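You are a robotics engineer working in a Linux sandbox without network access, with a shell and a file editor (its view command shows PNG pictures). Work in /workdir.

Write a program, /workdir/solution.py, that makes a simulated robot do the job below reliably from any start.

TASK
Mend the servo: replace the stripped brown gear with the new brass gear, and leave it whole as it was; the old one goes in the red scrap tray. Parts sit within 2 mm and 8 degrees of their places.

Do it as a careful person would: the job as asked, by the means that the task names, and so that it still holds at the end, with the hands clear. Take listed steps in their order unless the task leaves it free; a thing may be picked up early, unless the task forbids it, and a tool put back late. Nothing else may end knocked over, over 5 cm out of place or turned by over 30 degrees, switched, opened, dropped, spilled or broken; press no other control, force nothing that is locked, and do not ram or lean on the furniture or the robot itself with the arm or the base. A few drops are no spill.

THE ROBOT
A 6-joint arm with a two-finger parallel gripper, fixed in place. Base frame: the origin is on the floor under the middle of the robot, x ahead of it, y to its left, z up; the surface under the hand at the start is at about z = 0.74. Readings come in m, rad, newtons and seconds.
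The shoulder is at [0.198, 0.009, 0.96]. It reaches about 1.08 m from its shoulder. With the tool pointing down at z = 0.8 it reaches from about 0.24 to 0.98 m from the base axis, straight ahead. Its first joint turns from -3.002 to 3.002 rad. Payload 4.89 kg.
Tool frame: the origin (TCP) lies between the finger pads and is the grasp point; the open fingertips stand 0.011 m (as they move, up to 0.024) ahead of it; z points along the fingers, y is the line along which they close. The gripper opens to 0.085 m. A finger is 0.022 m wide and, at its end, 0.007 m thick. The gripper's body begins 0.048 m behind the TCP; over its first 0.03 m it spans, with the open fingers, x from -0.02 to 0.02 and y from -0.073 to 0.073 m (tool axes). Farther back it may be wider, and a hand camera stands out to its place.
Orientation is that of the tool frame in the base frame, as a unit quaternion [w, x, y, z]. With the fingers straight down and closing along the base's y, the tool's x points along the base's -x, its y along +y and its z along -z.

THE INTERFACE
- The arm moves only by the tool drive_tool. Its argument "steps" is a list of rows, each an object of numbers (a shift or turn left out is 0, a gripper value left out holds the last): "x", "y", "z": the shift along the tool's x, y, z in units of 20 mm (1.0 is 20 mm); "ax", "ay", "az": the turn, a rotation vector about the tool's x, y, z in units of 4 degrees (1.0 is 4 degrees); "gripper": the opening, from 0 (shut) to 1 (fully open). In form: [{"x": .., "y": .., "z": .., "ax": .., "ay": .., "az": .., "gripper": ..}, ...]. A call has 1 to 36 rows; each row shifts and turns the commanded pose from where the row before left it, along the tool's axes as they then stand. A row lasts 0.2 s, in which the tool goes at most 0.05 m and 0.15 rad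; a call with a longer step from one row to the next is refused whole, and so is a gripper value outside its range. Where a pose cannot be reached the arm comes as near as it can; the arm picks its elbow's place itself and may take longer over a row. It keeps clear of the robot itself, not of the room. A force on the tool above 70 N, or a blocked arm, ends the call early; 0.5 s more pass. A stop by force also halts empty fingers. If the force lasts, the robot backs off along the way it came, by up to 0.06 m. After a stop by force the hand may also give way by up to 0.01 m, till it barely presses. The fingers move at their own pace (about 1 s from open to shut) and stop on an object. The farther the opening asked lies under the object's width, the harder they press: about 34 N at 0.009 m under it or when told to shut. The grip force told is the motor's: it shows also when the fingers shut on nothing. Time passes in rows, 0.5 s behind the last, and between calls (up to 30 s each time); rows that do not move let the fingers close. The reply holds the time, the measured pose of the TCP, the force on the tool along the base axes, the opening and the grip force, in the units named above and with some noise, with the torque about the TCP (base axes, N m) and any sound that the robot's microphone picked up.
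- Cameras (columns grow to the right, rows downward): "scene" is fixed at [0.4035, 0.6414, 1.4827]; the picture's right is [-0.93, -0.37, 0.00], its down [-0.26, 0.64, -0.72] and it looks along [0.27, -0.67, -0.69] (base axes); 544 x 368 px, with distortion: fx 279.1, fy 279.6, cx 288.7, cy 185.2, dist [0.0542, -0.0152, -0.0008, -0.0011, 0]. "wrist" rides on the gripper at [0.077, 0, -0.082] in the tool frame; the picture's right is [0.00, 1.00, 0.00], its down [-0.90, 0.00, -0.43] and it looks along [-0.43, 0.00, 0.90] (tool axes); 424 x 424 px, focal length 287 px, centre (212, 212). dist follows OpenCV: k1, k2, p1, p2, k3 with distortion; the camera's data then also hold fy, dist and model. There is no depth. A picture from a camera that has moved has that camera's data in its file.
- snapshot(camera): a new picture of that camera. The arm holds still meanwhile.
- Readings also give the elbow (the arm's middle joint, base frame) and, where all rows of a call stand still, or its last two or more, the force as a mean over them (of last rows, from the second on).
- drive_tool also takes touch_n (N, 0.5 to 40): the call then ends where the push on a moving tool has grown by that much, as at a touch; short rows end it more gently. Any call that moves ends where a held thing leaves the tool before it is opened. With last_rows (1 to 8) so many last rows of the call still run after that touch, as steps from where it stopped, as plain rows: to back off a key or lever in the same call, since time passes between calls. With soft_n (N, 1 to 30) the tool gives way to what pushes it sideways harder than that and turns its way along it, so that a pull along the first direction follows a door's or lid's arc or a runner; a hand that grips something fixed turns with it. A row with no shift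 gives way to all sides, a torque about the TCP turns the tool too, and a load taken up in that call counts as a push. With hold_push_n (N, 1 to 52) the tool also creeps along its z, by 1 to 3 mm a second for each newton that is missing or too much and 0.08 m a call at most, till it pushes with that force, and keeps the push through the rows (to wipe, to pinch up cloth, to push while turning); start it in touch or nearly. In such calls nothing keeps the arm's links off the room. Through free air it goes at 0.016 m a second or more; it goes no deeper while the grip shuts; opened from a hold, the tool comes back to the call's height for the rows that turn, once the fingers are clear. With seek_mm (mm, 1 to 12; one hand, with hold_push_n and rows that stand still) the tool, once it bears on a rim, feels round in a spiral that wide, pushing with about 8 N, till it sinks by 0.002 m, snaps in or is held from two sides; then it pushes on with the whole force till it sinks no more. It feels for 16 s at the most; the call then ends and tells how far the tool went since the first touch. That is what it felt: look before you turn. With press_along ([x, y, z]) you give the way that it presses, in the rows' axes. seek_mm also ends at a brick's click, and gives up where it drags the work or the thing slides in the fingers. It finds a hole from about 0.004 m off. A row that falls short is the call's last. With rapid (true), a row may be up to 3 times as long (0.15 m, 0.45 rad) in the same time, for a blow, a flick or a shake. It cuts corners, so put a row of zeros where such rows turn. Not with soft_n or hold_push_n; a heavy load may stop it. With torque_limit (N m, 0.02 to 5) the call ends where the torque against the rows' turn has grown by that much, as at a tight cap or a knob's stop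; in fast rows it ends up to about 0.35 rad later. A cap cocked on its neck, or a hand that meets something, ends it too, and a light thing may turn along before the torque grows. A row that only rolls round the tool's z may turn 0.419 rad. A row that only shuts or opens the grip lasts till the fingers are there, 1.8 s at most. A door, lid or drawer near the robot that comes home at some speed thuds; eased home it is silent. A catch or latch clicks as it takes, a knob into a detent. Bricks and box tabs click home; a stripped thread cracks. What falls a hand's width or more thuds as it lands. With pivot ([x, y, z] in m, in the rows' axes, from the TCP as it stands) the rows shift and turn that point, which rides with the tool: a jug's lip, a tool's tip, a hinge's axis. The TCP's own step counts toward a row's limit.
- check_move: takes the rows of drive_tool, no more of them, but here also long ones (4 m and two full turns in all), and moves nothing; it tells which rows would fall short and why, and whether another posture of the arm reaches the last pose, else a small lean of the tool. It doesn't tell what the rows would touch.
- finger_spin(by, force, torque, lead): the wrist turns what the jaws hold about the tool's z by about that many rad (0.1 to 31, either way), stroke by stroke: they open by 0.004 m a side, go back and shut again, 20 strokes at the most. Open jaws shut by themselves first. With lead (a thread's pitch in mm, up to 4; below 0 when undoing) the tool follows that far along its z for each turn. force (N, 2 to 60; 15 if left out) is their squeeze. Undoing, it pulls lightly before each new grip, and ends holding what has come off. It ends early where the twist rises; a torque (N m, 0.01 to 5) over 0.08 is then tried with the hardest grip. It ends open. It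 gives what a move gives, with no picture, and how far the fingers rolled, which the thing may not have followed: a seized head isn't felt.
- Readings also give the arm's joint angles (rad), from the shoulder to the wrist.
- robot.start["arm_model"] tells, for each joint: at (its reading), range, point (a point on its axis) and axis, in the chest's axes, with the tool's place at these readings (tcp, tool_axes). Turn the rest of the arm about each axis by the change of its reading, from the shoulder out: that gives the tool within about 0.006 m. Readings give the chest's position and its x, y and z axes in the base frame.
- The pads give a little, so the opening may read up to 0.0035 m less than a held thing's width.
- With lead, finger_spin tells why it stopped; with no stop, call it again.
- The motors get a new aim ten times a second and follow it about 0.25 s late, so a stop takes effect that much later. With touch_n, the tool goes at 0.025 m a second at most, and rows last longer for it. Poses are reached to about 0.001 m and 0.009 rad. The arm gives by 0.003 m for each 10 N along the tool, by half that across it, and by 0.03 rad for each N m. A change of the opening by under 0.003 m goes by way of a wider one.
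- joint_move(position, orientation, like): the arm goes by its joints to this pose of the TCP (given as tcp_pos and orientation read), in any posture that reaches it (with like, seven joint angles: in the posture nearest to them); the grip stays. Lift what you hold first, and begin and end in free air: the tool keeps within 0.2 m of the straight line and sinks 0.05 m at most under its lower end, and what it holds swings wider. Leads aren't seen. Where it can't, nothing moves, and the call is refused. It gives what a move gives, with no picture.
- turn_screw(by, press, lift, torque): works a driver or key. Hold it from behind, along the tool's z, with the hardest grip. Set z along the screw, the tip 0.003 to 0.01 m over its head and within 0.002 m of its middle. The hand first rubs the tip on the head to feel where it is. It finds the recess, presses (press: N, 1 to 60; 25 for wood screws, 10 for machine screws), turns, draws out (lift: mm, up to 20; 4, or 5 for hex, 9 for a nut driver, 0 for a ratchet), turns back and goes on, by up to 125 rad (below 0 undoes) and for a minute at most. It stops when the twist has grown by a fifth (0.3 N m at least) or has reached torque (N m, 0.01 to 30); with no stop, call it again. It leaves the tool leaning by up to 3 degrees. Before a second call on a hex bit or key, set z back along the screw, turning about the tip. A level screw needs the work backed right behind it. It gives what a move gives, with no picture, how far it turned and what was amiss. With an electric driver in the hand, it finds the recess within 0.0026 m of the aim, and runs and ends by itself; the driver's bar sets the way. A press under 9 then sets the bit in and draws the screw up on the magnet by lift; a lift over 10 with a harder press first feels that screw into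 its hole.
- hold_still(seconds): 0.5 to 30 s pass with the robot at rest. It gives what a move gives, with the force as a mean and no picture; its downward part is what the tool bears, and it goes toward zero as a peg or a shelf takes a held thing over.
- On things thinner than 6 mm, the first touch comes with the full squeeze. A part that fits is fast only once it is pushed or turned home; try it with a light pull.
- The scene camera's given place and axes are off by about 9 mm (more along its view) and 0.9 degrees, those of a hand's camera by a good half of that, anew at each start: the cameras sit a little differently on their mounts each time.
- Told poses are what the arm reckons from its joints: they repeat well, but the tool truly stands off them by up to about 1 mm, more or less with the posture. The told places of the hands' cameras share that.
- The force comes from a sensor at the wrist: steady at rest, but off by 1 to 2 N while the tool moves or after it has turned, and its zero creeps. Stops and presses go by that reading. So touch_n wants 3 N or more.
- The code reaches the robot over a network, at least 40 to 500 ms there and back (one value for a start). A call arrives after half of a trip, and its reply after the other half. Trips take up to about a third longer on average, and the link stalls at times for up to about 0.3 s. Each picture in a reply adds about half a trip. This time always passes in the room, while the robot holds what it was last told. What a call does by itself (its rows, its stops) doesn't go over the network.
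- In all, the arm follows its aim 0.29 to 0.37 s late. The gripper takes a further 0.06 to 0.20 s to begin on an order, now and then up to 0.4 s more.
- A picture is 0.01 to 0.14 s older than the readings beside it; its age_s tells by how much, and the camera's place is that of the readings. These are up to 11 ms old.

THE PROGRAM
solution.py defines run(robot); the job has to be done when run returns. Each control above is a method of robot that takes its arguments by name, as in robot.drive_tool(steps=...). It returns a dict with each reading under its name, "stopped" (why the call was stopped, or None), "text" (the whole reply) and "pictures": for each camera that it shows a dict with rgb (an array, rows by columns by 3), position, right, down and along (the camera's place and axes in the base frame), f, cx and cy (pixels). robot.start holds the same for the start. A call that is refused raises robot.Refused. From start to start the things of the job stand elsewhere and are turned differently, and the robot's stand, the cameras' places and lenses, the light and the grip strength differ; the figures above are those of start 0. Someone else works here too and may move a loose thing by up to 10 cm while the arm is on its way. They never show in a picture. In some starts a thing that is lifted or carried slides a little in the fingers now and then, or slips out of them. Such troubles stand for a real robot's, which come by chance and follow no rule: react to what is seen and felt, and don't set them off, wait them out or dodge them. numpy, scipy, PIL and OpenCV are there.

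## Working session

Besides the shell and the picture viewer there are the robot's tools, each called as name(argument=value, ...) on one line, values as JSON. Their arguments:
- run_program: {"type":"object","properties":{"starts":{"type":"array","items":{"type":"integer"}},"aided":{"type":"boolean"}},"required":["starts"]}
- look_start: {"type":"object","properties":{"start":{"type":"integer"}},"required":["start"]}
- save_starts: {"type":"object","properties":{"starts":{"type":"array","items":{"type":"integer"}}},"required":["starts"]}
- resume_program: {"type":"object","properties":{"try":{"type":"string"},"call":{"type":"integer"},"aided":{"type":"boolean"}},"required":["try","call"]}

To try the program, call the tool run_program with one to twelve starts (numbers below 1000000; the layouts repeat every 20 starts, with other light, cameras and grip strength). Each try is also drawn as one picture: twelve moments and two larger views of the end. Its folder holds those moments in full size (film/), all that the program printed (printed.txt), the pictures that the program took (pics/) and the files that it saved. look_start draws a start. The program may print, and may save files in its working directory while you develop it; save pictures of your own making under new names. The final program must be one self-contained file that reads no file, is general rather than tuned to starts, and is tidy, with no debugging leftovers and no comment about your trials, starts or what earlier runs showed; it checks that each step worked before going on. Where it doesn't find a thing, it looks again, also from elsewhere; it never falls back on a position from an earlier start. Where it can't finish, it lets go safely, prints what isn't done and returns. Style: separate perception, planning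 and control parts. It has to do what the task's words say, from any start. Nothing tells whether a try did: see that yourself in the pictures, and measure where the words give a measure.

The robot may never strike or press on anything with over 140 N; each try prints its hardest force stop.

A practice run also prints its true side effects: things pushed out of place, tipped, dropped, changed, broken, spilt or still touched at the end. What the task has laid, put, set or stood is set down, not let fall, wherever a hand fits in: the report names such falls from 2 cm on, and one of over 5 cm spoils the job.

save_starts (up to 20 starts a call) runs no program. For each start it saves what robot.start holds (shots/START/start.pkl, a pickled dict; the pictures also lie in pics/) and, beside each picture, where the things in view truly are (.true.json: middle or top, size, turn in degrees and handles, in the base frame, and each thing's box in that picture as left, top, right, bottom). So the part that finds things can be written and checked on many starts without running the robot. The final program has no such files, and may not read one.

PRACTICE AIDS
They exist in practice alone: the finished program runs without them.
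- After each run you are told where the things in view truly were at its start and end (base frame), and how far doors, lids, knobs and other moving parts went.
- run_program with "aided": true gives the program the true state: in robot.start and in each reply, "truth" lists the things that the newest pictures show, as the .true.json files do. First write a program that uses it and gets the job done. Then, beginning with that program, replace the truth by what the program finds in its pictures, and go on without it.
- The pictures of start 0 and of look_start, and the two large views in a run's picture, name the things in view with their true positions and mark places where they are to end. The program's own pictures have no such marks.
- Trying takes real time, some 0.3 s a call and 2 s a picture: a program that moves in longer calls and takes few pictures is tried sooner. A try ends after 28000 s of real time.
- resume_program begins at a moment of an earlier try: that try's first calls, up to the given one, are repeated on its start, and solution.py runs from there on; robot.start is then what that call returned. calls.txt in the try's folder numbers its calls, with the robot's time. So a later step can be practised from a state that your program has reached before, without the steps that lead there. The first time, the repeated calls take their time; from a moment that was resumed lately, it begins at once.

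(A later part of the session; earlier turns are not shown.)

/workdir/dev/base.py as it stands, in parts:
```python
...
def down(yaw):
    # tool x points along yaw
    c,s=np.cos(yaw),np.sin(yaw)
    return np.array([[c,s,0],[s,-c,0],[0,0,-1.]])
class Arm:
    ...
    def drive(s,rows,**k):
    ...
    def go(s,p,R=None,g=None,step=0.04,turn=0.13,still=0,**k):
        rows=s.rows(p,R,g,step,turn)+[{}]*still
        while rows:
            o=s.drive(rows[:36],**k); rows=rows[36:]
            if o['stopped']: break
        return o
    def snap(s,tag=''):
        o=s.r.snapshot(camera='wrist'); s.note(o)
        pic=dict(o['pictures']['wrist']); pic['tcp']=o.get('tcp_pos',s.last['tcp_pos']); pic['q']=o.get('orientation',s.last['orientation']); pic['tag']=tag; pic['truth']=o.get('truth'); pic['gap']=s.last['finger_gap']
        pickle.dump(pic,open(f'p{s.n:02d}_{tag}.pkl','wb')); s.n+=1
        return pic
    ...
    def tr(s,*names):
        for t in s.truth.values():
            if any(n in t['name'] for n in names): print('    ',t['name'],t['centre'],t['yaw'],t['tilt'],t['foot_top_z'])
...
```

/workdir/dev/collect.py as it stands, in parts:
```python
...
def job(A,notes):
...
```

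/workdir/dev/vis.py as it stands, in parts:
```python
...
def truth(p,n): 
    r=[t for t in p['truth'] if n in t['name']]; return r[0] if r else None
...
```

View /workdir/dev/v.png

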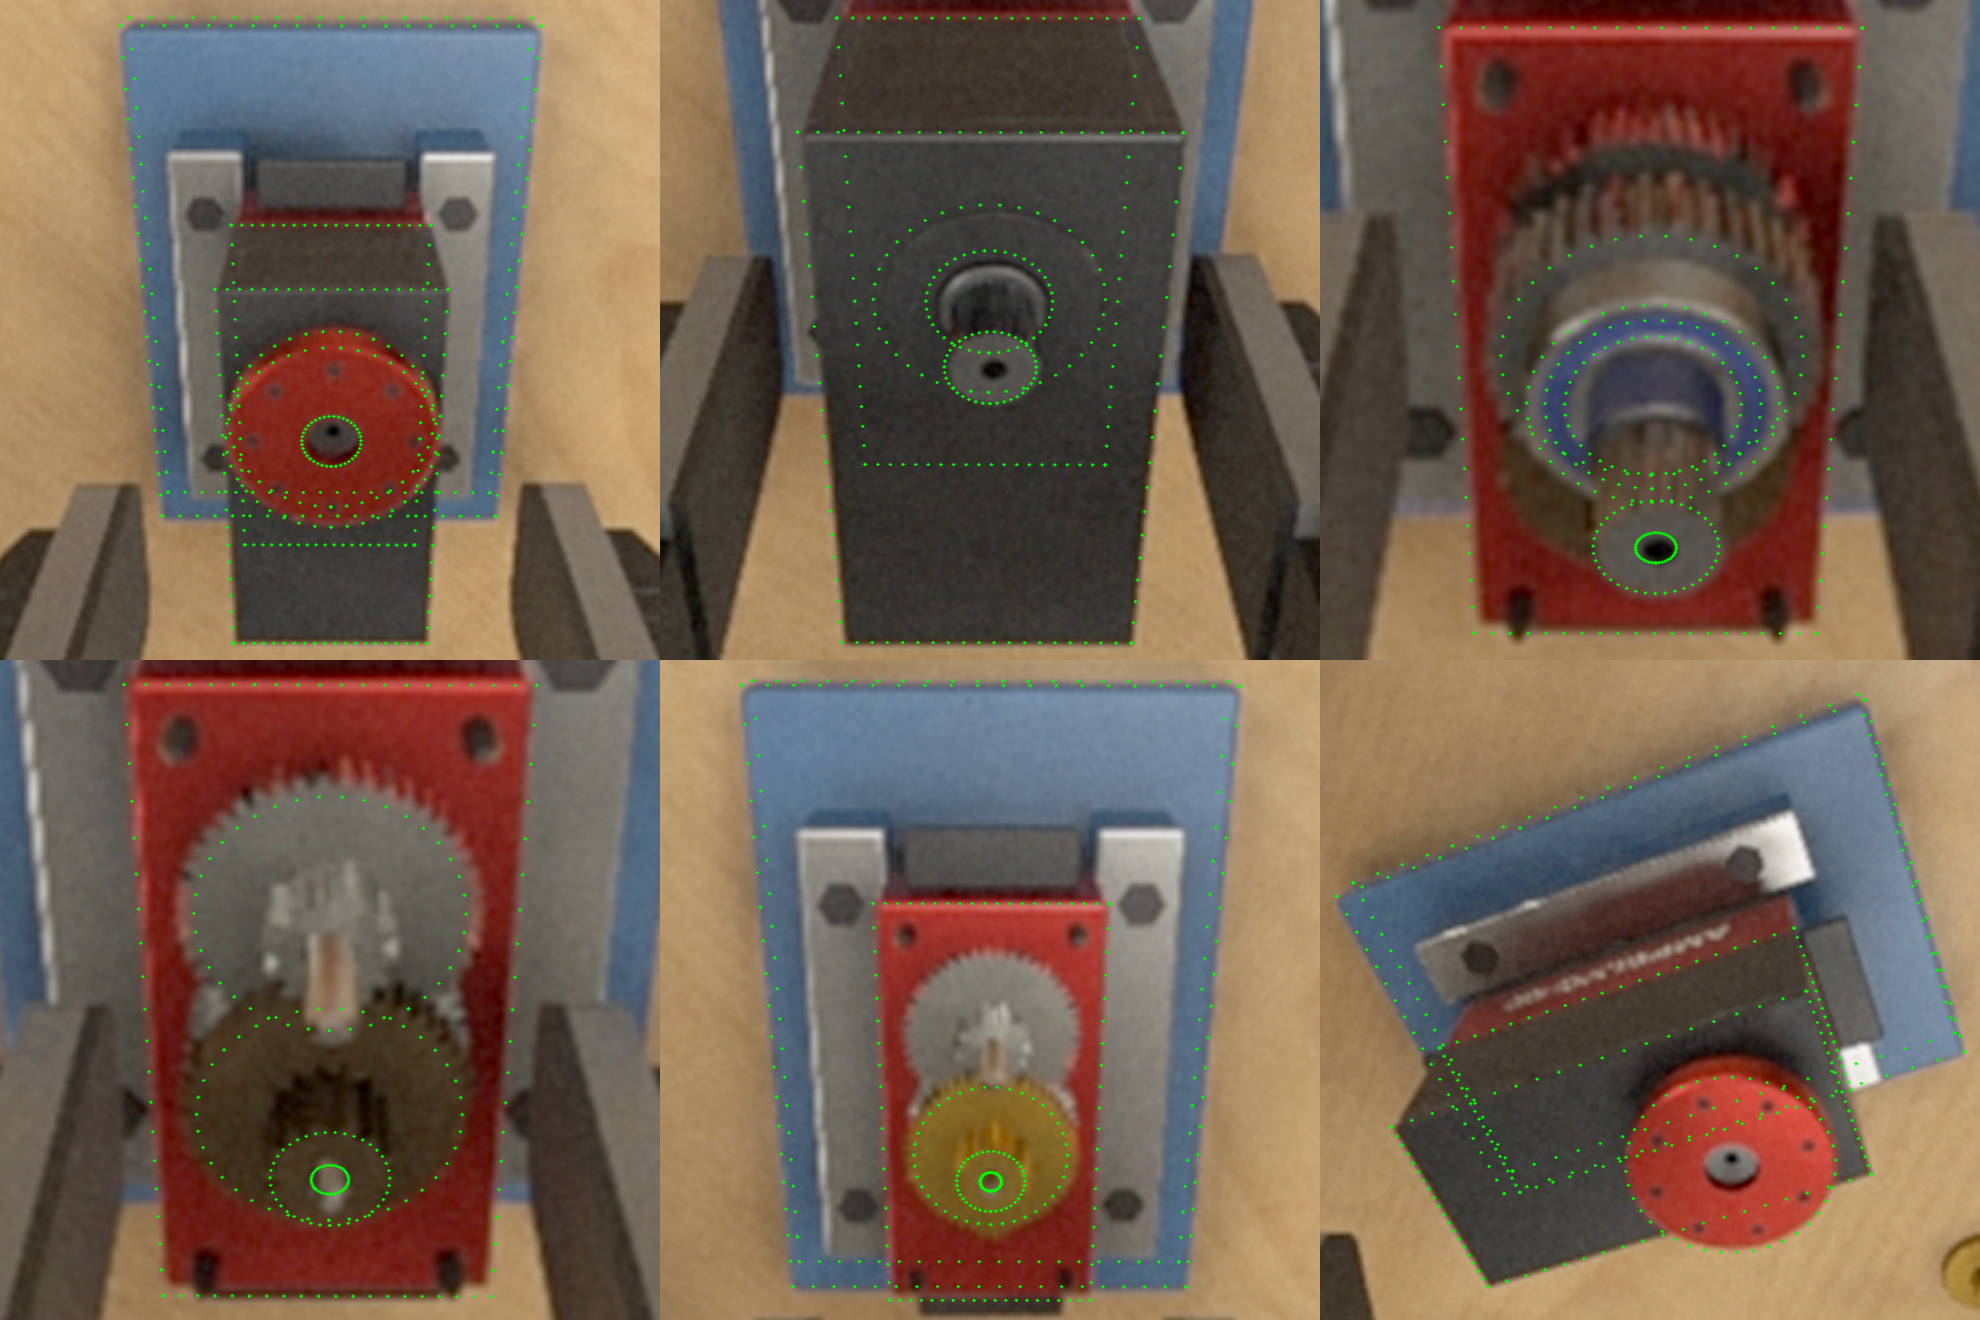

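```bash
cd /workdir; cat dev/base.py > solution.py; cat >> solution.py <<'E'
def run(robot):
    A=Arm(robot)
    R=down(np.radians(181))
    C=np.array([0.2888,0.5775]); W=np.array([0.2727,0.5771]); B=np.array([0.2896,0.5774])
    def grip(g): A.drive([dict(gripper=g/0.085),{},{}])
    def rebase():
        e=A.last['tcp_pos'][2]-A.p[2]
        if abs(e)>0.0008: A.p[2]+=e; print('rebase',round(e*1000,1))
    def tol(xy,tag,clear):
        z=A.last['tcp_pos'][2]; p0=np.array(A.last['tcp_pos']); print(tag,'gap',A.last['finger_gap'],'gf',A.last['grasp_force'])
        A.go([*xy,z+clear],step=0.002); A.snap(tag)
        for d in((0,0),(.6,0),(-.6,0),(0,.6),(1.1,0),(-1.1,0),(0,-1.1),(1.7,0),(-1.7,0),(0,1.7),(0,0)):
            q=xy+np.array(d)/1000
            A.go([*q,z+clear+0.003],step=0.002); A.go([*q,z+clear],step=0.001); rebase(); e0=(A.last['tcp_pos']-p0)*1000
            o=A.go([*q,z-0.003],step=0.001,touch_n=3); e1=(o['tcp_pos']-p0)*1000; h=o.get('heard','')
            o=A.go(A.p-[0,0,0.0025],step=0.001,still=2); e2=(o['tcp_pos']-p0)*1000
            print(' ',d,e0[:2].round(1),e1.round(1),h,e2.round(1),np.round(o['mean force'],1),o.get('heard',''))
            A.go([*q,z+clear],step=0.002)
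        A.tr(tag,'vice')
    def put(xy,z,w):
        A.go([*A.p[:2],0.88]);A.go([*xy,0.88]); A.go([*xy,z+0.01]); A.go([*xy,z-0.006],step=0.001,touch_n=3); grip(w+0.012); A.go([*xy,0.88])
    A.go([*W,0.9],R,g=0.042,still=3); A.go([*W,0.8485]); grip(0); tol(W,'wheel',0.010); put([0.2,0.45],0.7645,0.03)
    A.go([0.2,0.45,0.7655])
    for a in range(0,50,5):
        A.go(A.p,down(np.radians(181+a)),g=0.036); grip(0); print(a,A.last['finger_gap'],A.truth['red servo wheel']['yaw']); grip(0.036)
    A.go([0.2,0.45,0.88],R,g=0.048); A.go([*C,0.88]); A.go([*C,0.822]); grip(0); tol(C,'cover',0.014); put([0.28,0.4],0.768,0.034)
    A.go([*W,0.88],g=0.022,still=2); A.go([*W,0.8432]); grip(0); tol(W,'output',0.014); put([0.2,0.38],0.776,0.01)
    A.go([*B,0.88],g=0.022); A.go([*B,0.832]); grip(0); tol(B,'brown',0.018)
E
```

```text
(no output)
```

run_program(starts=[16], aided=true)

```text
start 16: the program ran to its end; ended at 608 s after 290 calls; force stops 0; side effects: servo worn is still touched; picture: runs/009_start16/film.png
truly, at the start (base frame, m): servo in its vice middle [0.289, 0.577, 0.779], turned 1.0 degrees; new brass gear middle [0.369, 0.482, 0.746], turned -108.0 degrees; black gear cover middle [0.289, 0.577, 0.808], turned 1.0 degrees; red servo wheel middle [0.273, 0.577, 0.829], turned 1.0 degrees; scrap tray top [0.11, 0.599, 0.744], turned -35.0 degrees; red scrap tray middle [0.11, 0.599, 0.755], turned -35.0 degrees; servo leaflet middle [0.313, 0.817, 0.873], turned 1.0 degrees; teal junior t-shirt middle [-0.249, 0.566, 0.778], its own corners (two of the hem, then the upper outer ends) [[-0.226, 0.559, 0.773], [-0.247, 0.592, 0.746], [-0.273, 0.507, 0.745], [-0.309, 0.662, 0.745]], the middle of its top edge [-0.318,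 0.581, 0.746], 17% lying open
truly, at the end (base frame, m): servo in its vice middle [0.288, 0.577, 0.779], turned 1.0 degrees; white first gear middle [0.289, 0.577, 0.798], turned 2.0 degrees; silver second gear middle [0.272, 0.577, 0.803], turned 1.0 degrees; new brass gear middle [0.369, 0.482, 0.746], turned -108.0 degrees; grey output gear middle [0.2, 0.38, 0.752], turned 2.0 degrees; black gear cover middle [0.28, 0.399, 0.754], turned 1.0 degrees; red servo wheel middle [0.2, 0.449, 0.745], turned 1.0 degrees; stripped brown gear middle [0.289, 0.576, 0.826], turned 2.0 degrees; scrap tray top [0.11, 0.599, 0.744], turned -35.0 degrees; red scrap tray middle [0.11, 0.599, 0.755], turned -35.0 degrees; servo leaflet middle [0.313, 0.817, 0.873], turned 1.0 degrees; white servo tray middle [0.567, 0.555, 0.749], turned -8.0 degrees
.7  4.4]  [-0.5 -0.4  4.2] [ 0.7 -0.4  4.2] 
  (0, -1.1) [ 0.3 -1.6] [ 0.2 -1.3  4.6]  [ 0.3 -0.9  4.3] [0.2 0.4 4.5] 
  (1.7, 0) [ 2.1 -0.3] [ 2.1 -0.2  4.8]  [ 2.2 -0.1  4.6] [-0.5 -0.5  4.5] 
  (-1.7, 0) [-1.2 -0.9] [-1.2 -1.2  4.8]  [-1.  -1.   4.6] [ 0.5 -0.2  4.2] 
  (0, 1.7) [0.2 1.3] [0.4 1.2 4.7]  [0.5 1.2 4.5] [-0.  -0.7  4.7] 
  (0, 0) [ 0.2 -0.6] [ 0.3 -0.3  0.8]  [ 0.  -0.3 -0.1] [-0.6 -0.5  4. ] snap
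     servo in its vice [0.288, 0.577, 0.779] 1.0 0 [0.74, 0.818]
     black gear cover [0.288, 0.577, 0.823] 1.0 0 [0.809, 0.837]
output gap 0.0096 gf 31.8
  (0, 0) [0.1 0.1] [0.2 0.4 0. ]  [ 0.2  0.4 -0.1] [-0.6 -0.7  4.8] 
  (0.6, 0) [1.1 0.1] [0.3 0.3 8.3]  [0.3 0.2 6.6] [-0.2  0.2 -0.4] 
  (-0.6, 0) [-0.4  0.5] [-0.1  0.2 -0.1]  [ 0.   0.2 -0.2] [-0.5 -0.5  4.5] 
  (0, 0.6) [0.1 0. ] [0.2 0.2 0.1]  [0.2 0.3 0. ] [-0.4 -0.8  5. ] 
rebase -0.9
  (1.1, 0) [1.1 0.3] [0.7 0.4 9.1]  [0.7 0.2 7.6] [-2.5  2.   0.5] 
  (-1.1, 0) [-0.9  0.2] [-0.2  0.4  9.2]  [0.  0.  7.2] [2.8 1.2 1. ] 
  (0, -1.1) [ 0.4 -0.9] [ 0.4 -0.4  9.1]  [ 0.3 -0.7  9.1] [-0.2  3.2  3.7] 
  (1.7, 0) [ 2.  -0.7] [ 2.1 -0.6 10.4]  [ 2.1 -0.5 10.4] [-0.4 -1.1  4.8] 
  (-1.7, 0) [-1.3 -0.7] [-0.7 -0.1  9.4]  [-1.   0.2  7.6] [2.6 1.2 2.1] 
  (0, 1.7) [0.6 0.9] [ 0.7  1.  10.6]  [ 0.8  1.  10.6] [-0.5 -1.   4.9] 
  (0, 0) [ 0.7 -0.2] [-0.1  0.1  9.4]  [-0.3  0.   7.2] [-1.4  0.6  0. ] 
     servo in its vice [0.288, 0.577, 0.779] 1.0 0 [0.74, 0.818]
     grey output gear [0.272, 0.576, 0.834] 2.0 3 [0.821, 0.847]
brown gap 0.0084 gf 31.8
  (0, 0) [-0.1  0.2] [ 0.1  0.2 13.4]  [ 0.   0.3 11.8] [-0.   1.3  0.1] 
  (0.6, 0) [ 0.8 -0.2] [ 0.1  0.3 13.3]  [ 0.1  0.2 11.9] [-0.4  1.5  0.1] 
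  (-0.6, 0) [-0.2 -0.6] [ 0.1  0.  13. ]  [-0.1  0.1 12.1] [0.2 3.  0.9] 
rebase 1.0
  (0, 0.6) [0.3 0. ] [0.3 0.4 0.1]  [0.3 0.5 0. ] [-0.6 -0.4  4.4] 
  (1.1, 0) [ 1.1 -0.6] [ 1.3 -0.4 14.9]  [ 1.4 -0.4 14.9] [-0.4 -0.8  4.4] 
  (-1.1, 0) [-1.  -0.5] [-0.4  0.3 13.1]  [-0.5  0.1 12.5] [2.7 2.8 1.3] 
  (0, -1.1) [-0.3 -1.3] [ 0.  -1.4 15.1]  [ 0.  -1.3 15.1] [-0.5 -1.2  4.7] 
  (1.7, 0) [ 1.7 -0.3] [ 1.6 -0.2 15.1]  [ 1.6 -0.2 15.1] [-0.2 -1.   4.9] 
  (-1.7, 0) [-1.2 -0.8] [-1.2 -0.7 14.8]  [-1.2 -0.7 14.8] [-0.7 -1.   4.8] 
  (0, 1.7) [0.  1.1] [ 0.1  1.  -0.1]  [ 0.1  1.  -0.2] [-0.3 -1.1  4.7] 
  (0, 0) [ 0.2 -0.2] [ 0.2  0.2 13.6]  [-0.1  0.  12.4] [-0.4  2.9  2.2] 
     servo in its vice [0.288, 0.577, 0.779] 1.0 0 [0.74, 0.818]
     stripped brown gear [0.289, 0.576, 0.826] 2.0 0 [0.82, 0.832]
```

```bash
cd /workdir; d=$(ls -d runs/* | tail -1); cat $d/printed.txt | cut -c1-200 | head -48
```

```text
wheel gap 0.03 gf 32.2
  (0, 0) [0.2 0. ] [-0.2  0.   0.4] snap [-0.2  0.   0.3] [-0.6 -0.8  4.2] 
  (0.6, 0) [0. 0.] [-0.1 -0.2  0.1] snap [-0.1 -0.1  0.1] [-3.6 -1.5  4.3] 
rebase 0.8
  (-0.6, 0) [-0.4 -0.1] [-0.3 -0.1  0.1] snap [-0.3 -0.1  0.1] [-0.7 -1.1  4.4] 
rebase 0.8
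  (0, 0.6) [-0.7  1. ] [-0.3  0.1  0.2] snap [-0.3  0.1  0.2] [-0.8 -5.   4.9] 
rebase 0.9
  (1.1, 0) [0.8 0.2] [-0.4  0.   0.2] snap [-0.4  0.   0.2] [-4.5 -1.3  4.2] 
  (-1.1, 0) [-1.   0.1] [-0.6  0.   0.1] snap [-0.6  0.   0.1] [ 2.6 -0.9  4. ] 
  (0, -1.1) [-0.9 -1.4] [-0.6  0.   0.1] snap [-0.6  0.   0. ] [-0.2  2.8  3.7] 
  (1.7, 0) [ 1.3 -0.5] [ 1.5 -0.4  7.3]  [ 1.6 -0.1  7.3] [-0.2 -0.2  4.5] 
  (-1.7, 0) [-1.7 -0.1] [-0.6 -0.1  0.2] snap [-0.7  0.   0.2] [ 2.6 -0.8  4.2] 
  (0, 1.7) [-0.4  1.1] [-0.2  1.   6.3]  [-0.1  1.3  4.4] [-0.3 -0.2 -0. ] 
  (0, 0) [-0.3  0.3] [-0.6  0.   0. ] snap [-0.6  0.   0. ] [-3.9 -1.2  4.8] 
     servo in its vice [0.288, 0.577, 0.779] 1.0 0 [0.74, 0.818]
     red servo wheel [0.272, 0.577, 0.84] 2.0 0 [0.835, 0.845]
0 0.03 2.0
5 0.0296 2.0
10 0.0296 2.0
15 0.0288 2.0
20 0.0292 2.0
25 0.0296 2.0
30 0.03 2.0
35 0.03 2.0
40 0.0296 1.0
45 0.0288 1.0
cover gap 0.034 gf 31.7
  (0, 0) [ 0.4 -0.4] [ 0.2 -0.2 -0.1] snap [ 0.2 -0.2 -0.1] [-0.5 -0.4  2.9] 
  (0.6, 0) [ 1.3 -0.3] [ 0.6 -0.2  1.2]  [ 0.4 -0.2  0. ] [-1.7 -0.9  3.4] snap
  (-0.6, 0) [-0.3  0.1] [-0.5 -0.2  4.4]  [-0.1  0.1  4.2] [ 0.5 -0.3  4.2] 
  (0, 0.6) [-0.3 -0.2] [ 0.3 -0.1  1. ]  [ 0.1 -0.5  0. ] [-1.  -1.   3.4] snap
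  (1.1, 0) [ 1.4 -0.4] [ 1.3 -0.4  4.7]  [ 1.1 -0.1  4.5] [-0.7 -0.6  4.7] 
  (-1.1, 0) [-0.5  0.3] [-0.9 -0.7  4.4]  [-0.5 -0.4  4.2] [ 0.7 -0.4  4.2] 
  (0, -1.1) [ 0.3 -1.6] [ 0.2 -1.3  4.6]  [ 0.3 -0.9  4.3] [0.2 0.4 4.5] 
  (1.7, 0) [ 2.1 -0.3] [ 2.1 -0.2  4.8]  [ 2.2 -0.1  4.6] [-0.5 -0.5  4.5] 
  (-1.7, 0) [-1.2 -0.9] [-1.2 -1.2  4.8]  [-1.  -1.   4.6] [ 0.5 -0.2  4.2] 
  (0, 1.7) [0.2 1.3] [0.4 1.2 4.7]  [0.5 1.2 4.5] [-0.  -0.7  4.7] 
  (0, 0) [ 0.2 -0.6] [ 0.3 -0.3  0.8]  [ 0.  -0.3 -0.1] [-0.6 -0.5  4. ] snap
     servo in its vice [0.288, 0.577, 0.779] 1.0 0 [0.74, 0.818]
     black gear cover [0.288, 0.577, 0.823] 1.0 0 [0.809, 0.837]
output gap 0.0096 gf 31.8
  (0, 0) [0.1 0.1] [0.2 0.4 0. ]  [ 0.2  0.4 -0.1] [-0.6 -0.7  4.8] 
  (0.6, 0) [1.1 0.1] [0.3 0.3 8.3]  [0.3 0.2 6.6] [-0.2  0.2 -0.4] 
  (-0.6, 0) [-0.4  0.5] [-0.1  0.2 -0.1]  [ 0.   0.2 -0.2] [-0.5 -0.5  4.5] 
  (0, 0.6) [0.1 0. ] [0.2 0.2 0.1]  [0.2 0.3 0. ] [-0.4 -0.8  5. ] 
rebase -0.9
  (1.1, 0) [1.1 0.3] [0.7 0.4 9.1]  [0.7 0.2 7.6] [-2.5  2.   0.5] 
```

```bash
cd /workdir; mkdir -p src; cat > src/a_geometry.py <<'E'
"""Mend the servo: swap its stripped gear for the new brass one and close it up again.

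Wheel, cover and output gear (with the bearing left on it) are laid on the table, the worn
gear goes into the scrap tray, and the new gear and the other parts are fitted in reverse order.

Sections: geometry, the things of the job, perception, planning, control, the job.
Lengths are in metres, except in the descriptions of shapes, which are in millimetres.
"""
from dataclasses import dataclass

import cv2
import numpy as np
from scipy.optimize import least_squares
from scipy.spatial.transform import Rotation

# ======================================================================================
# Geometry
# ======================================================================================

MM = 1e-3
DEG = np.pi / 180
UP = np.array([0.0, 0.0, 1.0])


def rotation(vector):
    return Rotation.from_rotvec(vector).as_matrix()


def rotation_vector(matrix):
    return Rotation.from_matrix(matrix).as_rotvec()


def wrap(angle, period=2 * np.pi):
    return (angle + period / 2) % period - period / 2


def heading(angle):
    """Level unit vector(s) at the given angle(s) from the x axis."""
    return np.stack([np.cos(angle), np.sin(angle), np.zeros_like(angle)], -1)


def level_distance(a, b):
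    return np.linalg.norm(np.asarray(a)[..., :2] - np.asarray(b)[..., :2], axis=-1)


class Pose:
    """A place p and axes R (as columns)."""

    def __init__(self, p=(0, 0, 0), R=np.eye(3)):
        self.p, self.R = np.array(p, float), np.array(R, float)

    @classmethod
    def upright(cls, p, yaw=0.0):
        return cls(p, rotation(yaw * UP))

    @classmethod
    def downward(cls, p, yaw):
        """A tool pose with the fingers down and the x axis, the camera's side, at yaw."""
        return cls(p, rotation(yaw * UP) @ np.diag([1.0, -1.0, -1.0]))

    def __matmul__(self, other):
        return Pose(self.outer(other.p), self.R @ other.R)

    def inverse(self):
        return Pose(-self.p @ self.R, self.R.T)

    def outer(self, points):
        return np.asarray(points) @ self.R.T + self.p

    def inner(self, points):
        return (np.asarray(points) - self.p) @ self.R

    def shifted(self, shift):
        return Pose(self.p + shift, self.R)

    def at_height(self, z):
        return Pose([self.p[0], self.p[1], z], self.R)

    def turned(self, vector, about=None):
        about = self.p if about is None else about
        turn = rotation(vector)
        return Pose(about + turn @ (self.p - about), turn @ self.R)

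    @property
    def yaw(self):
        return np.arctan2(self.R[1, 0], self.R[0, 0])

    @property
    def tilt(self):
        return np.arccos(np.clip(self.R[2, 2], -1, 1))


class Box:
    def __init__(self, x, y, z):
        self.low, self.high = np.sort(np.array([x, y, z], float)).T * MM

    def distance(self, points):
        """How far points lie outside, negative within."""
        return np.maximum(self.low - points, points - self.high).max(-1)

    def points(self, spacing=6 * MM):
        axes = [np.linspace(a, b, int((b - a) / spacing) + 2) for a, b in zip(self.low, self.high)]
        return np.stack(np.meshgrid(*axes), -1).reshape(-1, 3)


class Cylinder:
    def __init__(self, radius, z):
        self.radius, self.z = radius * MM, np.array(z) * MM

    def distance(self, points):
        radial = np.hypot(points[..., 0], points[..., 1]) - self.radius
        return np.maximum(radial, np.maximum(self.z[0] - points[..., 2], points[..., 2] - self.z[1]))

    def points(self):
        rim = self.radius * heading(np.arange(0, 360, 15) * DEG)
        return np.concatenate([rim + z * UP for z in self.z])


# Which colour mix is stronger inside an outline than outside it; ANY takes any contrast.
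ANY, DARK, RED, BLUE = (0, 0, 0), (-0.5, -0.5, 0), (0.7, -1, 0), (-0.8, 0, 0.8)
NOT_RED, NOT_BLUE = (-1, 0.4, 0), (0.8, 0, -0.8)
# An outline shows always, or only where the wall that it bounds faces to or from the camera.
ALWAYS, NEAR_SIDE, FAR_SIDE = 0, 1, -1


@dataclass
class Outline:
    """Points on an edge, with their outward directions and how sharp it is in pixels."""
    points: np.ndarray
    outward: np.ndarray
    colour: tuple
    side: int = ALWAYS
    blur: float = 0.5
    share: float = 1.0


def circles(radius, z, colour, centres=((0, 0, 0),), **style):
    outward = heading(np.linspace(0, 2 * np.pi, int(8 + 3 * radius) // 2 * 2, endpoint=False))
    points = np.concatenate([centre + radius * outward + z * UP for centre in centres])
    return Outline(points * MM, np.tile(outward, (len(centres), 1)), colour, **style)


def rectangle(length, width, z, colour, **style):
    points, outward = [], []
    for quarter, (reach, span) in enumerate([(length, width), (width, length)] * 2):
        out, along = heading(quarter * np.pi / 2), heading((quarter + 1) * np.pi / 2)
        for step in np.linspace(-0.44, 0.44, 20):
            points.append(out * reach / 2 + along * span * step + z * UP)
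            outward.append(out)
    return Outline(np.array(points) * MM, np.array(outward), colour, **style)


class Shape:
    """A thing's solids and the outlines by which it is seen. Its origin is amid its foot."""

    def __init__(self, solids, outlines=(), period=0.0):
        self.solids, self.period = solids, period
        if outlines:
            counts = [len(o.points) for o in outlines]
            self.points = np.concatenate([o.points for o in outlines])
            self.outward = np.concatenate([o.outward for o in outlines])
            self.colour = np.repeat([o.colour for o in outlines], counts, 0).astype(np.float32)
            self.side = np.repeat([o.side for o in outlines], counts)
            self.blur = np.repeat([o.blur for o in outlines], counts)
            self.share = np.repeat([o.share / n for o, n in zip(outlines, counts)], counts)

    def distance(self, points):
        return np.min([solid.distance(points) for solid in self.solids], 0)

    def body(self):
        return np.concatenate([solid.points() for solid in self.solids])


E
cat > src/b_things.py <<'E'
# ======================================================================================
# The things of the job
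# ======================================================================================

NOMINAL_TABLE_Z = 0.74
FULL_OPENING = 0.085
CAMERA_MOUNT = Pose([0.077, 0, -0.0815], rotation([0, -25.5 * DEG, 0]) @ rotation(90 * DEG * UP))


def fingertip_reach(gap):
    """How far the fingertips stand ahead of the TCP at an opening."""
    return np.interp(gap / MM, [0, 10, 22, 34, 45, 60, 85], [24.2, 24.5, 24.3, 23.5, 22, 19.1, 10.9]) * MM


def hand_shape(gap):
    """Fingers, linkage, body and camera in the tool frame."""
    half, tip = gap / 2 / MM, fingertip_reach(gap) / MM
    solids = [Box((-40, 40), (-45, 45), (-140, -78)), Box((-20, 20), (-73, 73), (-78, -48))]
    for side in (-1, 1):
        solids += [Box((-11.5, 11.5), (side * half, side * (half + 8)), (tip - 18, tip)),
                   Box((-12, 12), (side * half, side * (half + 17)), (tip - 38, tip - 18)),
                   Box((-20, 20), (side * (half - 2), side * (0.6 * half + 48)), (-48, tip - 38))]
    return Shape(solids)


CAMERA_BODY = Box((40, 105), (-35, 35), (-125, -68))

PLATE_OUTLINES = [rectangle(119.4, 83.4, 10, BLUE, side=FAR_SIDE),
                  rectangle(119.4, 83.4, 0, BLUE, side=NEAR_SIDE)]
VICE_SOLIDS = [Box((-59, 59), (-41, 41), (0, 9.5)), Box((-41, 41), (-31, 31), (0, 30)),
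               Box((-43, 43), (-15, 15), (0, 51)), Box((-33, 33), (-16, 16), (0, 53.5)),
               Box((-29, 14), (-12, 12), (54, 67)), Box((-19, 3), (-3, 3), (54, 78))]
COVER_SOLID = Box((-34, 34), (-17, 17), (54, 81))
OUTPUT_X, MIDDLE_X = -16.2, 0.6

OPEN_SERVO = Shape(VICE_SOLIDS, PLATE_OUTLINES + [rectangle(67.6, 33.6, 54, RED, side=FAR_SIDE)], 2 * np.pi)
CLOSED_SERVO = Shape(VICE_SOLIDS + [COVER_SOLID], PLATE_OUTLINES, 2 * np.pi)
SCRAP_TRAY = Shape([Box((-60, 60), (y, y + 3), (0, 30)) for y in (-50, 47)]
                   + [Box((x, x + 3), (-50, 50), (0, 30)) for x in (-60, 57)])
TRAY_FLOOR = 4 * MM

WHEEL = Shape([Cylinder(14.5, (4.5, 9.7)), Cylinder(7, (0, 4.5))],
              [circles(0.9, 10, NOT_RED, 11.5 * heading(np.arange(8) * 45 * DEG), share=2),
               circles(14.9, 10, RED, side=FAR_SIDE, blur=1), circles(14.9, 4, RED, side=NEAR_SIDE, blur=2)],
              45 * DEG)
COVER = Shape([Box((-33.5, 33.5), (-16.5, 16.5), (0, 26.7))],
              [rectangle(67.7, 33.7, 27, ANY, side=FAR_SIDE), rectangle(68, 34, 0, ANY, side=NEAR_SIDE),
               circles(5.6, 28, ANY, [(OUTPUT_X, 0, 0)], blur=1, share=0.5)], 2 * np.pi)
OUTPUT_GEAR = Shape([Cylinder(11, (0, 5.8)), Cylinder(9, (6, 10.8)), Cylinder(5, (11, 16)), Cylinder(4, (16, 23.8))],
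                    [circles(1.3, 24, DARK, blur=0.3), circles(7.9, 11, BLUE), circles(6.1, 11, NOT_BLUE, share=0.5),
                     circles(11.7, 6, ANY, side=FAR_SIDE, blur=2), circles(12, 0, ANY, side=NEAR_SIDE, blur=2)])
GEAR = Shape([Cylinder(11, (0, 4.3)), Cylinder(4.5, (4.3, 11.8))],
             [circles(1.5, 12, DARK, blur=0.3, share=0.7),
              circles(12, 4.5, ANY, side=FAR_SIDE, blur=1.5), circles(12.2, 0, ANY, side=NEAR_SIDE, blur=1.5)])


E
cat > src/c_perception.py <<'E'
# ======================================================================================
# Perception
# ======================================================================================

FULL_CONTRAST = 0.08    # colour slope per pixel, as a share of the brightness, of a clear edge


class View:
    """A picture with its camera. `mount` corrects the told pose; `hiders` are (shape, pose)."""

    def __init__(self, picture, mount=Pose(), hiders=()):
        self.rgb = np.asarray(picture["rgb"], np.float32)
        self.smooth = cv2.GaussianBlur(self.rgb, (0, 0), 0.7)
        axes = np.array([picture["right"], picture["down"], picture["along"]]).T
        self.told = Pose(picture["position"], rotation(rotation_vector(axes)))
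        self.camera = self.told @ mount
        self.focal = np.array([picture["f"], picture.get("fy", picture["f"])])
        self.centre = np.array([picture["cx"], picture["cy"]]) - 0.5
        self.hiders = list(hiders)
        if picture.get("dist") is not None:
            matrix = np.diag([*self.focal, 1.0])
            matrix[:2, 2] = self.centre
            self.smooth = cv2.undistort(self.smooth, matrix, np.asarray(picture["dist"], float))

    @property
    def tool(self):
        return self.told @ CAMERA_MOUNT.inverse()

    def project(self, points, camera=None):
        seen = (camera or self.camera).inner(points)
        return seen[..., :2] / np.maximum(seen[..., 2:], 1 * MM) * self.focal + self.centre

    def rays(self, pixels):
        flat = (np.asarray(pixels, float) - self.centre) / self.focal
        return np.concatenate([flat, np.ones_like(flat[..., :1])], -1) @ self.camera.R.T

    def on_level(self, pixels, z):
        rays = self.rays(pixels)
        return self.camera.p + rays * (z - self.camera.p[2]) / np.minimum(rays[..., 2:], -1e-3)

    def frames(self, pixels, margin=3):
        size = np.array(self.rgb.shape[1::-1])
        return ((pixels >= margin) & (pixels <= size - 1 - margin)).all(-1)

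    def colours(self, pixels):
        grid = pixels.astype(np.float32)
        return cv2.remap(self.smooth, grid[..., 0], grid[..., 1], cv2.INTER_CUBIC,
                         borderMode=cv2.BORDER_REPLICATE)

    def hidden(self, points, more=()):
        """Which points have a solid between them and the camera."""
        rays = self.camera.p - points
        path = points[:, None] + rays[:, None] * np.linspace(0.01, 0.8, 80)[:, None]
        hidden = np.zeros(len(points), bool)
        for hiders, margin in ((self.hiders, 0.8 * MM), (more, 0)):
            for shape, pose in hiders:
                hidden |= shape.distance(pose.inner(path)).min(1) < margin
        return hidden

    def silhouette(self, things):
        mask = np.zeros(self.rgb.shape[:2], np.uint8)
        for shape, pose in things:
            for solid in shape.solids:
                points = pose.outer(solid.points())
                points = points[self.camera.inner(points)[:, 2] > 0.02]
                if len(points) > 2:
                    hull = cv2.convexHull(np.round(self.project(points) * 8).astype(np.int32))
                    cv2.fillConvexPoly(mask, hull, 1, shift=3)
        return mask


class Edges:
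    """The outline points of a shape that a view shows, and the picture's edges near them."""

    def __init__(self, view, shape, pose):
        points, outward = pose.outer(shape.points), shape.outward @ pose.R.T
        facing = np.sign(((view.camera.p - points) * outward).sum(1))
        expected = (shape.side * facing >= 0)
        shown = expected & view.frames(view.project(points)) & ~view.hidden(points, [(shape, pose)])
        self.view, self.shape, self.shown = view, shape, shown
        self.points, self.share = shape.points[shown], shape.share[shown]
        self.coverage = self.share.sum() / shape.share[expected].sum()
        self.place(pose)

    def place(self, pose):
        outward = self.shape.outward[self.shown] * 0.1 * MM
        self.pixels = self.view.project(pose.outer(self.points))
        along = self.view.project(pose.outer(self.points + np.cross(UP, outward))) - self.pixels
        away = self.view.project(pose.outer(self.points + outward)) - self.pixels
        normals = along[:, ::-1] * [1, -1] / np.linalg.norm(along, axis=1, keepdims=True)
        self.normals = normals * np.sign((normals * away).sum(1, keepdims=True))

    def _contrast(self, slope):
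        """Edge strength from the inward colour slopes, an array (point, place, rgb)."""
        colour = self.shape.colour[self.shown][:, None]
        return np.where(colour.any(-1), (slope * colour).sum(-1), 0.6 * np.linalg.norm(slope, axis=-1))

    def best_shift(self, slopes, reach):
        """The score and the shift, within reach pixels, at which the outlines lie best."""
        steps = np.arange(-reach, reach + 1)
        shifts = np.stack(np.meshgrid(steps, steps), -1).reshape(-1, 2)
        at = np.round(self.pixels).astype(int)[:, None] + shifts
        found = slopes[at[..., 1].clip(0, len(slopes) - 1), at[..., 0].clip(0, slopes.shape[1] - 1)]
        inward = -np.einsum("nkcd,nd->nkc", found, self.normals.astype(np.float32))
        contrast = self._contrast(inward).clip(0)
        scores = self.share @ (contrast / (contrast + FULL_CONTRAST)) / self.share.sum()
        return scores.max(), shifts[scores.argmax()]

    def match(self, reach):
        """Find each point's edge within reach pixels across the outline."""
        steps = np.arange(-reach - 1, reach + 1.01, 0.5)
        profile = self.view.colours(self.pixels[:, None] + self.normals[:, None] * steps[:, None])
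        brightness = profile.mean((1, 2))[:, None] + 25
        contrast = self._contrast(profile[:, :-2] - profile[:, 2:]) / brightness
        nearness = np.exp(-0.5 * (steps[2:-2] / reach) ** 2)
        peak = (contrast[:, 1:-1] * nearness).argmax(1) + 1
        before, top, after = (contrast[np.arange(len(peak)), peak + k] for k in (-1, 0, 1))
        between = 0.5 * (after - before) / np.maximum(2 * top - before - after, 1e-6)
        self.offsets = steps[peak + 1] + 0.5 * between.clip(-1, 1)
        self.targets = self.pixels + self.normals * self.offsets[:, None]
        self.strength = (top / FULL_CONTRAST).clip(0, 1)

    def misfit(self, pose, camera=None):
        across = ((self.view.project(pose.outer(self.points), camera) - self.targets) * self.normals).sum(1)
        return across * self.strength / self.shape.blur[self.shown]

    def score(self):
        """The share of the shown outlines that lie on clear edges."""
        near = np.exp(-0.5 * (self.offsets / (0.7 + 0.5 * self.shape.blur[self.shown])) ** 2)
        return float(self.share @ (self.strength * near) / self.share.sum())


def search(view, shape, guess, reach, turns=(0.0,)):
    """The pose near guess, shifted on its level and turned by one of turns, that lies best."""
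    soft = cv2.GaussianBlur(view.smooth, (0, 0), 0.6)
    brightness = cv2.blur(soft.mean(2), (7, 7)) + 25
    slopes = np.stack(np.gradient(soft, axis=(1, 0)), -1) / brightness[..., None, None]
    middle = guess.outer([0, 0, shape.points[:, 2].mean()])
    pixels = int(reach * view.focal[0] / np.linalg.norm(middle - view.camera.p)) + 1
    best_score, best = 0, guess
    for turn in turns:
        pose = guess.turned(turn * UP)
        edges = Edges(view, shape, pose)
        if edges.coverage < 0.25:
            continue
        score, shift = edges.best_shift(slopes, pixels)
        if score > best_score:
            best_score, best = score, pose.shifted(view.on_level(view.project(middle) + shift, middle[2]) - middle)
    return best


def refine(views, shape, guess, shift, turn, frame=None):
    """Fit a shape's pose to the edges in views; returns the pose and a score from 0 to 1.

    shift (mm) and turn (degrees) tell how far it may be off guess, along and about the axes of frame.
    """
    frame = frame or Pose(guess.p)
    spread = np.concatenate([np.array(shift) * MM, np.array(turn) * DEG])

    def posed(x):
        return guess.turned(frame.R @ (x * spread)[3:], frame.p).shifted(frame.R @ (x * spread)[:3])

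    def misfit(x):
        pose = posed(x)
        errors = np.concatenate([e.misfit(pose) for e in edges])
        return np.concatenate([0.5 * errors / (1 + errors ** 2 / 4) ** 0.4, x])

    edges = [e for e in (Edges(view, shape, guess) for view in views) if e.coverage >= 0.25]
    if not edges:
        return guess, 0.0
    x = np.zeros(6)
    for reach in (3, 2, 2, 2):
        for e in edges:
            e.match(reach)
        x = least_squares(misfit, x, method="lm", max_nfev=60).x
        for e in edges:
            e.place(posed(x))
    for e in edges:
        e.match(2)
    return posed(x), min(e.score() for e in edges)


def calibrate(views, things):
    """Find how the hand camera truly sits, from views of upright things, given as (shape, pose).

    Returns the mount's correction, the things' poses and the score of the worst fit in each view.
    """
    def unpack(x):
        poses = [pose.shifted([dx, dy, 0]).turned(turn * UP)
                 for (_, pose), (dx, dy, turn) in zip(things, x[6:].reshape(-1, 3))]
        return Pose(x[:3], rotation(x[3:6])), poses

    def misfit(x):
        mount, poses = unpack(x)
        errors = [e.misfit(poses[k], e.view.told @ mount) for k, e in matches]
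        return np.concatenate(errors + [x[:3] / (10 * MM), x[3:6] / DEG])

    x = np.zeros(6 + 3 * len(things))
    for reach in (14 * MM, 3 * MM):
        mount, poses = unpack(x)
        matches, scores = [], np.zeros((len(views), len(things)))
        for n, view in enumerate(views):
            view.camera = view.told @ mount
            for k, (shape, _) in enumerate(things):
                pose = search(view, shape, poses[k], reach)
                pose, scores[n, k] = refine([view], shape, pose, (8, 8, 8), (0.5, 0.5, 4))
                if scores[n, k] > 0.5:
                    matches.append((k, Edges(view, shape, pose)))
                    matches[-1][1].match(2)
        x = least_squares(misfit, x, x_scale=MM, loss="soft_l1").x
    return *unpack(x), scores


E
cat > dev/t3.py <<'E'
import glob,pickle,time
exec(''.join(open(f).read() for f in sorted(glob.glob('src/[abc]_*.py'))))
np.set_printoptions(precision=2,suppress=True,linewidth=170)
def load(g): return [pickle.load(open(f,'rb')) for f in sorted(glob.glob(g))]
def truth(p,n): 
    t=[t for t in p['truth'] if n in t['name']][0]; return Pose.upright([*t['centre'][:2],t['foot_top_z'][0]],t['yaw']*DEG)
def mk(p,m=Pose()):
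    v=View(p,m); v.hiders=[(hand_shape(p['gap']),v.tool)]; return v
if __name__=='__main__':
  cal={}
  for s in range(6):
    P=load(f'runs/008_start{s}/p*cal.pkl'); t=time.time()
    S,W=truth(P[0],'vice'),truth(P[0],'wheel')
    m,(S1,W1),sc=calibrate([mk(p) for p in P],[(CLOSED_SERVO,S),(WHEEL,W)])
    print(s,m.p/MM,rotation_vector(m.R)/DEG,(S1.p-S.p)[:2]/MM,round((S1.yaw-S.yaw)/DEG,2),'wheel in servo',S1.inner(W1.p)/MM,round((W1.yaw-S1.yaw)/DEG,2),sc.min(0),round(time.time()-t,1))
    cal[s]=(m.p,m.R,S1.p,S1.R,W1.p,W1.R)
  pickle.dump(cal,open('dev/cal.pkl','wb'))
E
python3 dev/t3.py
```

```text
0 [-3.92 -0.3  -9.87] [0.18 0.11 0.19] [ 0.32 -0.49] -0.31 wheel in servo [-16.1   -0.01  84.  ] 0.01 [0.95 0.92] 1.6
1 [1.31 0.82 2.95] [ 0.15  0.14 -0.31] [ 0.65 -0.25] -0.06 wheel in servo [-15.93  -0.05  84.  ] -0.08 [0.96 0.93] 1.4
2 [ 0.22 -4.41  0.49] [ 0.    0.18 -0.22] [-0.58  0.25] 0.14 wheel in servo [-15.91   0.07  84.  ] -0.02 [0.95 0.92] 1.3
3 [-0.69 -1.94  7.22] [ 0.13  0.07 -0.05] [-1.01  0.61] -0.08 wheel in servo [-15.98   0.16  84.  ] 0.01 [0.94 0.94] 1.3
4 [ 1.9   0.83 -4.05] [-0.08 -0.16  0.07] [-0.05  0.19] -0.2 wheel in servo [-15.9   -0.05  84.  ] -0.0 [0.96 0.95] 1.3
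5 [ 4.48 -0.75 -4.25] [-0.14 -0.1  -0.11] [-0.19 -0.28] -0.41 wheel in servo [-16.03  -0.    84.  ] 0.05 [0.95 0.93] 1.3
```

```bash
cd /workdir; sed -i 's/OUTPUT_X, MIDDLE_X = -16.2, 0.6/OUTPUT_X, MIDDLE_X = -16.0, 1.0/' src/b_things.py; cat > dev/t4.py <<'E'
exec(open('dev/t3.py').read().split("if __name__")[0])
cal=pickle.load(open('dev/cal.pkl','rb'))
# linear least squares with named parameters
rows=[];names={};prior={}
def P(n,s):
    if n not in names: names[n]=len(names); prior[n]=s
    return names[n]
def groups(shape):
    key=np.c_[shape.points[:,2],shape.side,shape.colour,shape.blur]; ch=np.r_[0,np.cumsum((np.diff(key,axis=0)!=0).any(1))]; return ch
def add(s,vi,v,shape,name,pose,S,inst=None,show=None):
    p=search(v,shape,pose,2*MM); p,sc=refine([v],shape,p,(1,1,1),(.1,.1,1))
    if sc<0.6: print('low',s,vi,name,round(sc,2)); return
    e=Edges(v,shape,p); e.match(2); X=pose.outer(e.points); g=groups(shape)[e.shown]
    def d(dX=0,cam=None): return ((v.project(X+dX,cam)-v.project(X))*e.normals).sum(1)/0.1
    r=((v.project(X)-e.targets)*e.normals).sum(1); J={}
    I=np.eye(3)
    for k in range(3):
        J[P(f'm{s}t{k}',10)]=d(cam=v.camera@Pose(I[k]*.1*MM)); J[P(f'm{s}r{k}',1)]=d(cam=v.camera@Pose(R=rotation(I[k]*.1*DEG)))
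        J[P(f'_v{s}{vi}t{k}',.12)]=d(cam=v.camera@Pose(I[k]*.1*MM)); J[P(f'_v{s}{vi}r{k}',.02)]=d(cam=v.camera@Pose(R=rotation(I[k]*.1*DEG)))
    J[P(f'f{s}',FS)]=((v.project(X)-v.centre)*e.normals).sum(1)*0.01
    for k in range(2):
        J[P(f'_S{s}{k}',5)]=d(I[k]*.1*MM)
        if inst: J[P(f'_S{s}{k}{inst}',.5)]=d(I[k]*.1*MM)
        if name!='servo':
            J[P(f'{name} pos{k}',1)]=d(S.R[:,k]*.1*MM); J[P(f'_{name}{s} pos{k}',.1)]=d(S.R[:,k]*.1*MM)
    J[P(f'_S{s}y',5)]=d(np.cross(UP,X-S.p)*.1*DEG)
    if inst: J[P(f'_S{s}y{inst}',.3)]=d(np.cross(UP,X-S.p)*.1*DEG)
    for k in set(g):
        J[P(f'{name} o{k} grow',1)]=d(shape.outward[e.shown]@pose.R.T*.1*MM)*(g==k)
        if not(name=='wheel' and k==0): J[P(f'{name} o{k} z',1)]=d(UP*.1*MM)*(g==k)
    w=e.strength/shape.blur[e.shown]*(np.abs(e.offsets)<1.8)
    rows.append((J,r,w))
import sys
FS=float(sys.argv[1])
for s in range(6):
    m=Pose(*cal[s][:2]); S=Pose(*cal[s][2:4])
    seat=lambda x,z:S@Pose([x*MM,0,z*MM])
    for vi,p in enumerate(load(f'runs/008_start{s}/p*.pkl')):
        v=mk(p,m); t=p['tag']
        if t in('cal','wheel0_hover','wheel0_at'):
            add(s,vi,v,CLOSED_SERVO,'servo',S,S); add(s,vi,v,WHEEL,'wheel',seat(OUTPUT_X,84),S)
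            v.hiders.append((WHEEL,seat(OUTPUT_X,84))); add(s,vi,v,COVER,'cover',seat(0,54),S)
        if t in('cover0_hover','cover0_at'):
            add(s,vi,v,CLOSED_SERVO,'servo',S,S,'c'); add(s,vi,v,COVER,'cover',seat(0,54),S,'c')
        if t in('open','output0_hover','output0_at'):
            add(s,vi,v,OUTPUT_GEAR,'output',seat(OUTPUT_X,67),S,'o'); v.hiders.append((OUTPUT_GEAR,seat(OUTPUT_X,67))); add(s,vi,v,OPEN_SERVO,'servo',S,S,'o')
        if t in('brown0_hover','brown0_at','brown0_held'):
            add(s,vi,v,OPEN_SERVO,'servo',S,S,'b')
        if t=='brass_done' and s!=5:
            add(s,vi,v,OPEN_SERVO,'servo',S,S,'d')
n=len(names); x=np.zeros(n)
for it in range(4):
    H=np.diag([1/prior[k]**2 for k in names]); b=np.zeros(n)
    for J,r,w in rows:
        i=list(J); A=np.array(list(J.values())).T; ww=w/np.sqrt(1+((r+A@x[i])*w)**2*(it>0)); A=A*ww[:,None]; H[np.ix_(i,i)]+=A.T@A; b[i]-=A.T@(r*ww)
    C=np.linalg.inv(H); x=C@b
print('; '.join(f'{k} {x[i]:.2f}±{C[i,i]**.5:.2f}' for k,i in sorted(names.items()) if k[0]!='_' and (k[0]!='m' or 'r' in k)))
E
python3 dev/t4.py 2; echo; python3 dev/t4.py 0.001
```

```text
cover o0 grow -0.00±0.01; cover o0 z 0.48±0.04; cover o1 grow 0.22±0.03; cover o1 z 0.65±0.09; cover o2 grow -0.44±0.04; cover o2 z 0.72±0.12; cover pos0 -0.08±0.05; cover pos1 0.02±0.04; f0 0.18±0.12; f1 0.16±0.10; f2 0.21±0.11; f3 0.14±0.10; f4 0.20±0.11; f5 0.09±0.11; m0r0 -0.23±0.03; m0r1 -0.02±0.04; m0r2 -0.03±0.08; m1r0 -0.21±0.03; m1r1 -0.12±0.04; m1r2 -0.05±0.08; m2r0 -0.29±0.03; m2r1 0.06±0.04; m2r2 0.00±0.08; m3r0 -0.20±0.02; m3r1 0.03±0.04; m3r2 0.08±0.08; m4r0 -0.27±0.03; m4r1 -0.04±0.04; m4r2 -0.00±0.08; m5r0 -0.16±0.03; m5r1 -0.06±0.04; m5r2 0.00±0.08; output o0 grow -0.31±0.01; output o0 z -0.13±0.11; output o1 grow 0.36±0.02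; output o1 z -0.34±0.12; output o2 grow 0.21±0.02; output o2 z -0.64±0.13; output o3 grow 0.62±0.13; output o3 z -0.63±0.37; output o4 grow 0.35±0.12; output o4 z -0.05±0.35; output pos0 0.16±0.08; output pos1 0.00±0.04; servo o0 grow 0.07±0.02; servo o0 z 2.33±0.09; servo o1 grow 0.03±0.04; servo o1 z 9.26±0.26; servo o2 grow -0.09±0.01; servo o2 z -0.55±0.06; wheel o0 grow 0.01±0.00; wheel o1 grow 0.14±0.02; wheel o1 z -0.89±0.06; wheel o2 grow -0.43±0.06; wheel o2 z -0.61±0.19; wheel pos0 0.06±0.05; wheel pos1 0.02±0.04

cover o0 grow -0.00±0.01; cover o0 z 0.51±0.04; cover o1 grow 0.24±0.03; cover o1 z 0.66±0.09; cover o2 grow -0.44±0.04; cover o2 z 0.71±0.12; cover pos0 -0.07±0.05; cover pos1 0.02±0.04; f0 0.00±0.00; f1 0.00±0.00; f2 0.00±0.00; f3 0.00±0.00; f4 0.00±0.00; f5 -0.00±0.00; m0r0 -0.24±0.03; m0r1 -0.02±0.04; m0r2 -0.03±0.08; m1r0 -0.23±0.02; m1r1 -0.12±0.04; m1r2 -0.05±0.08; m2r0 -0.30±0.02; m2r1 0.06±0.04; m2r2 0.00±0.08; m3r0 -0.21±0.02; m3r1 0.03±0.04; m3r2 0.08±0.08; m4r0 -0.29±0.02; m4r1 -0.04±0.04; m4r2 -0.00±0.08; m5r0 -0.17±0.02; m5r1 -0.06±0.04; m5r2 -0.00±0.08; output o0 grow -0.31±0.01; output o0 z -0.16±0.11; output o1 grow 0.36±0.02; output o1 z -0.35±0.12; output o2 grow 0.21±0.02; output o2 z -0.66±0.13; output o3 grow 0.63±0.13; output o3 z -0.65±0.37; output o4 grow 0.36±0.12; output o4 z -0.07±0.35; output pos0 0.17±0.08; output pos1 0.00±0.04; servo o0 grow 0.08±0.02; servo o0 z 2.41±0.08; servo o1 grow 0.06±0.04; servo o1 z 9.26±0.26; servo o2 grow -0.08±0.01; servo o2 z -0.50±0.05; wheel o0 grow 0.01±0.00; wheel o1 grow 0.14±0.02; wheel o1 z -0.88±0.06; wheel o2 grow -0.42±0.06; wheel o2 z -0.62±0.19; wheel pos0 0.06±0.05; wheel pos1 0.02±0.04
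```

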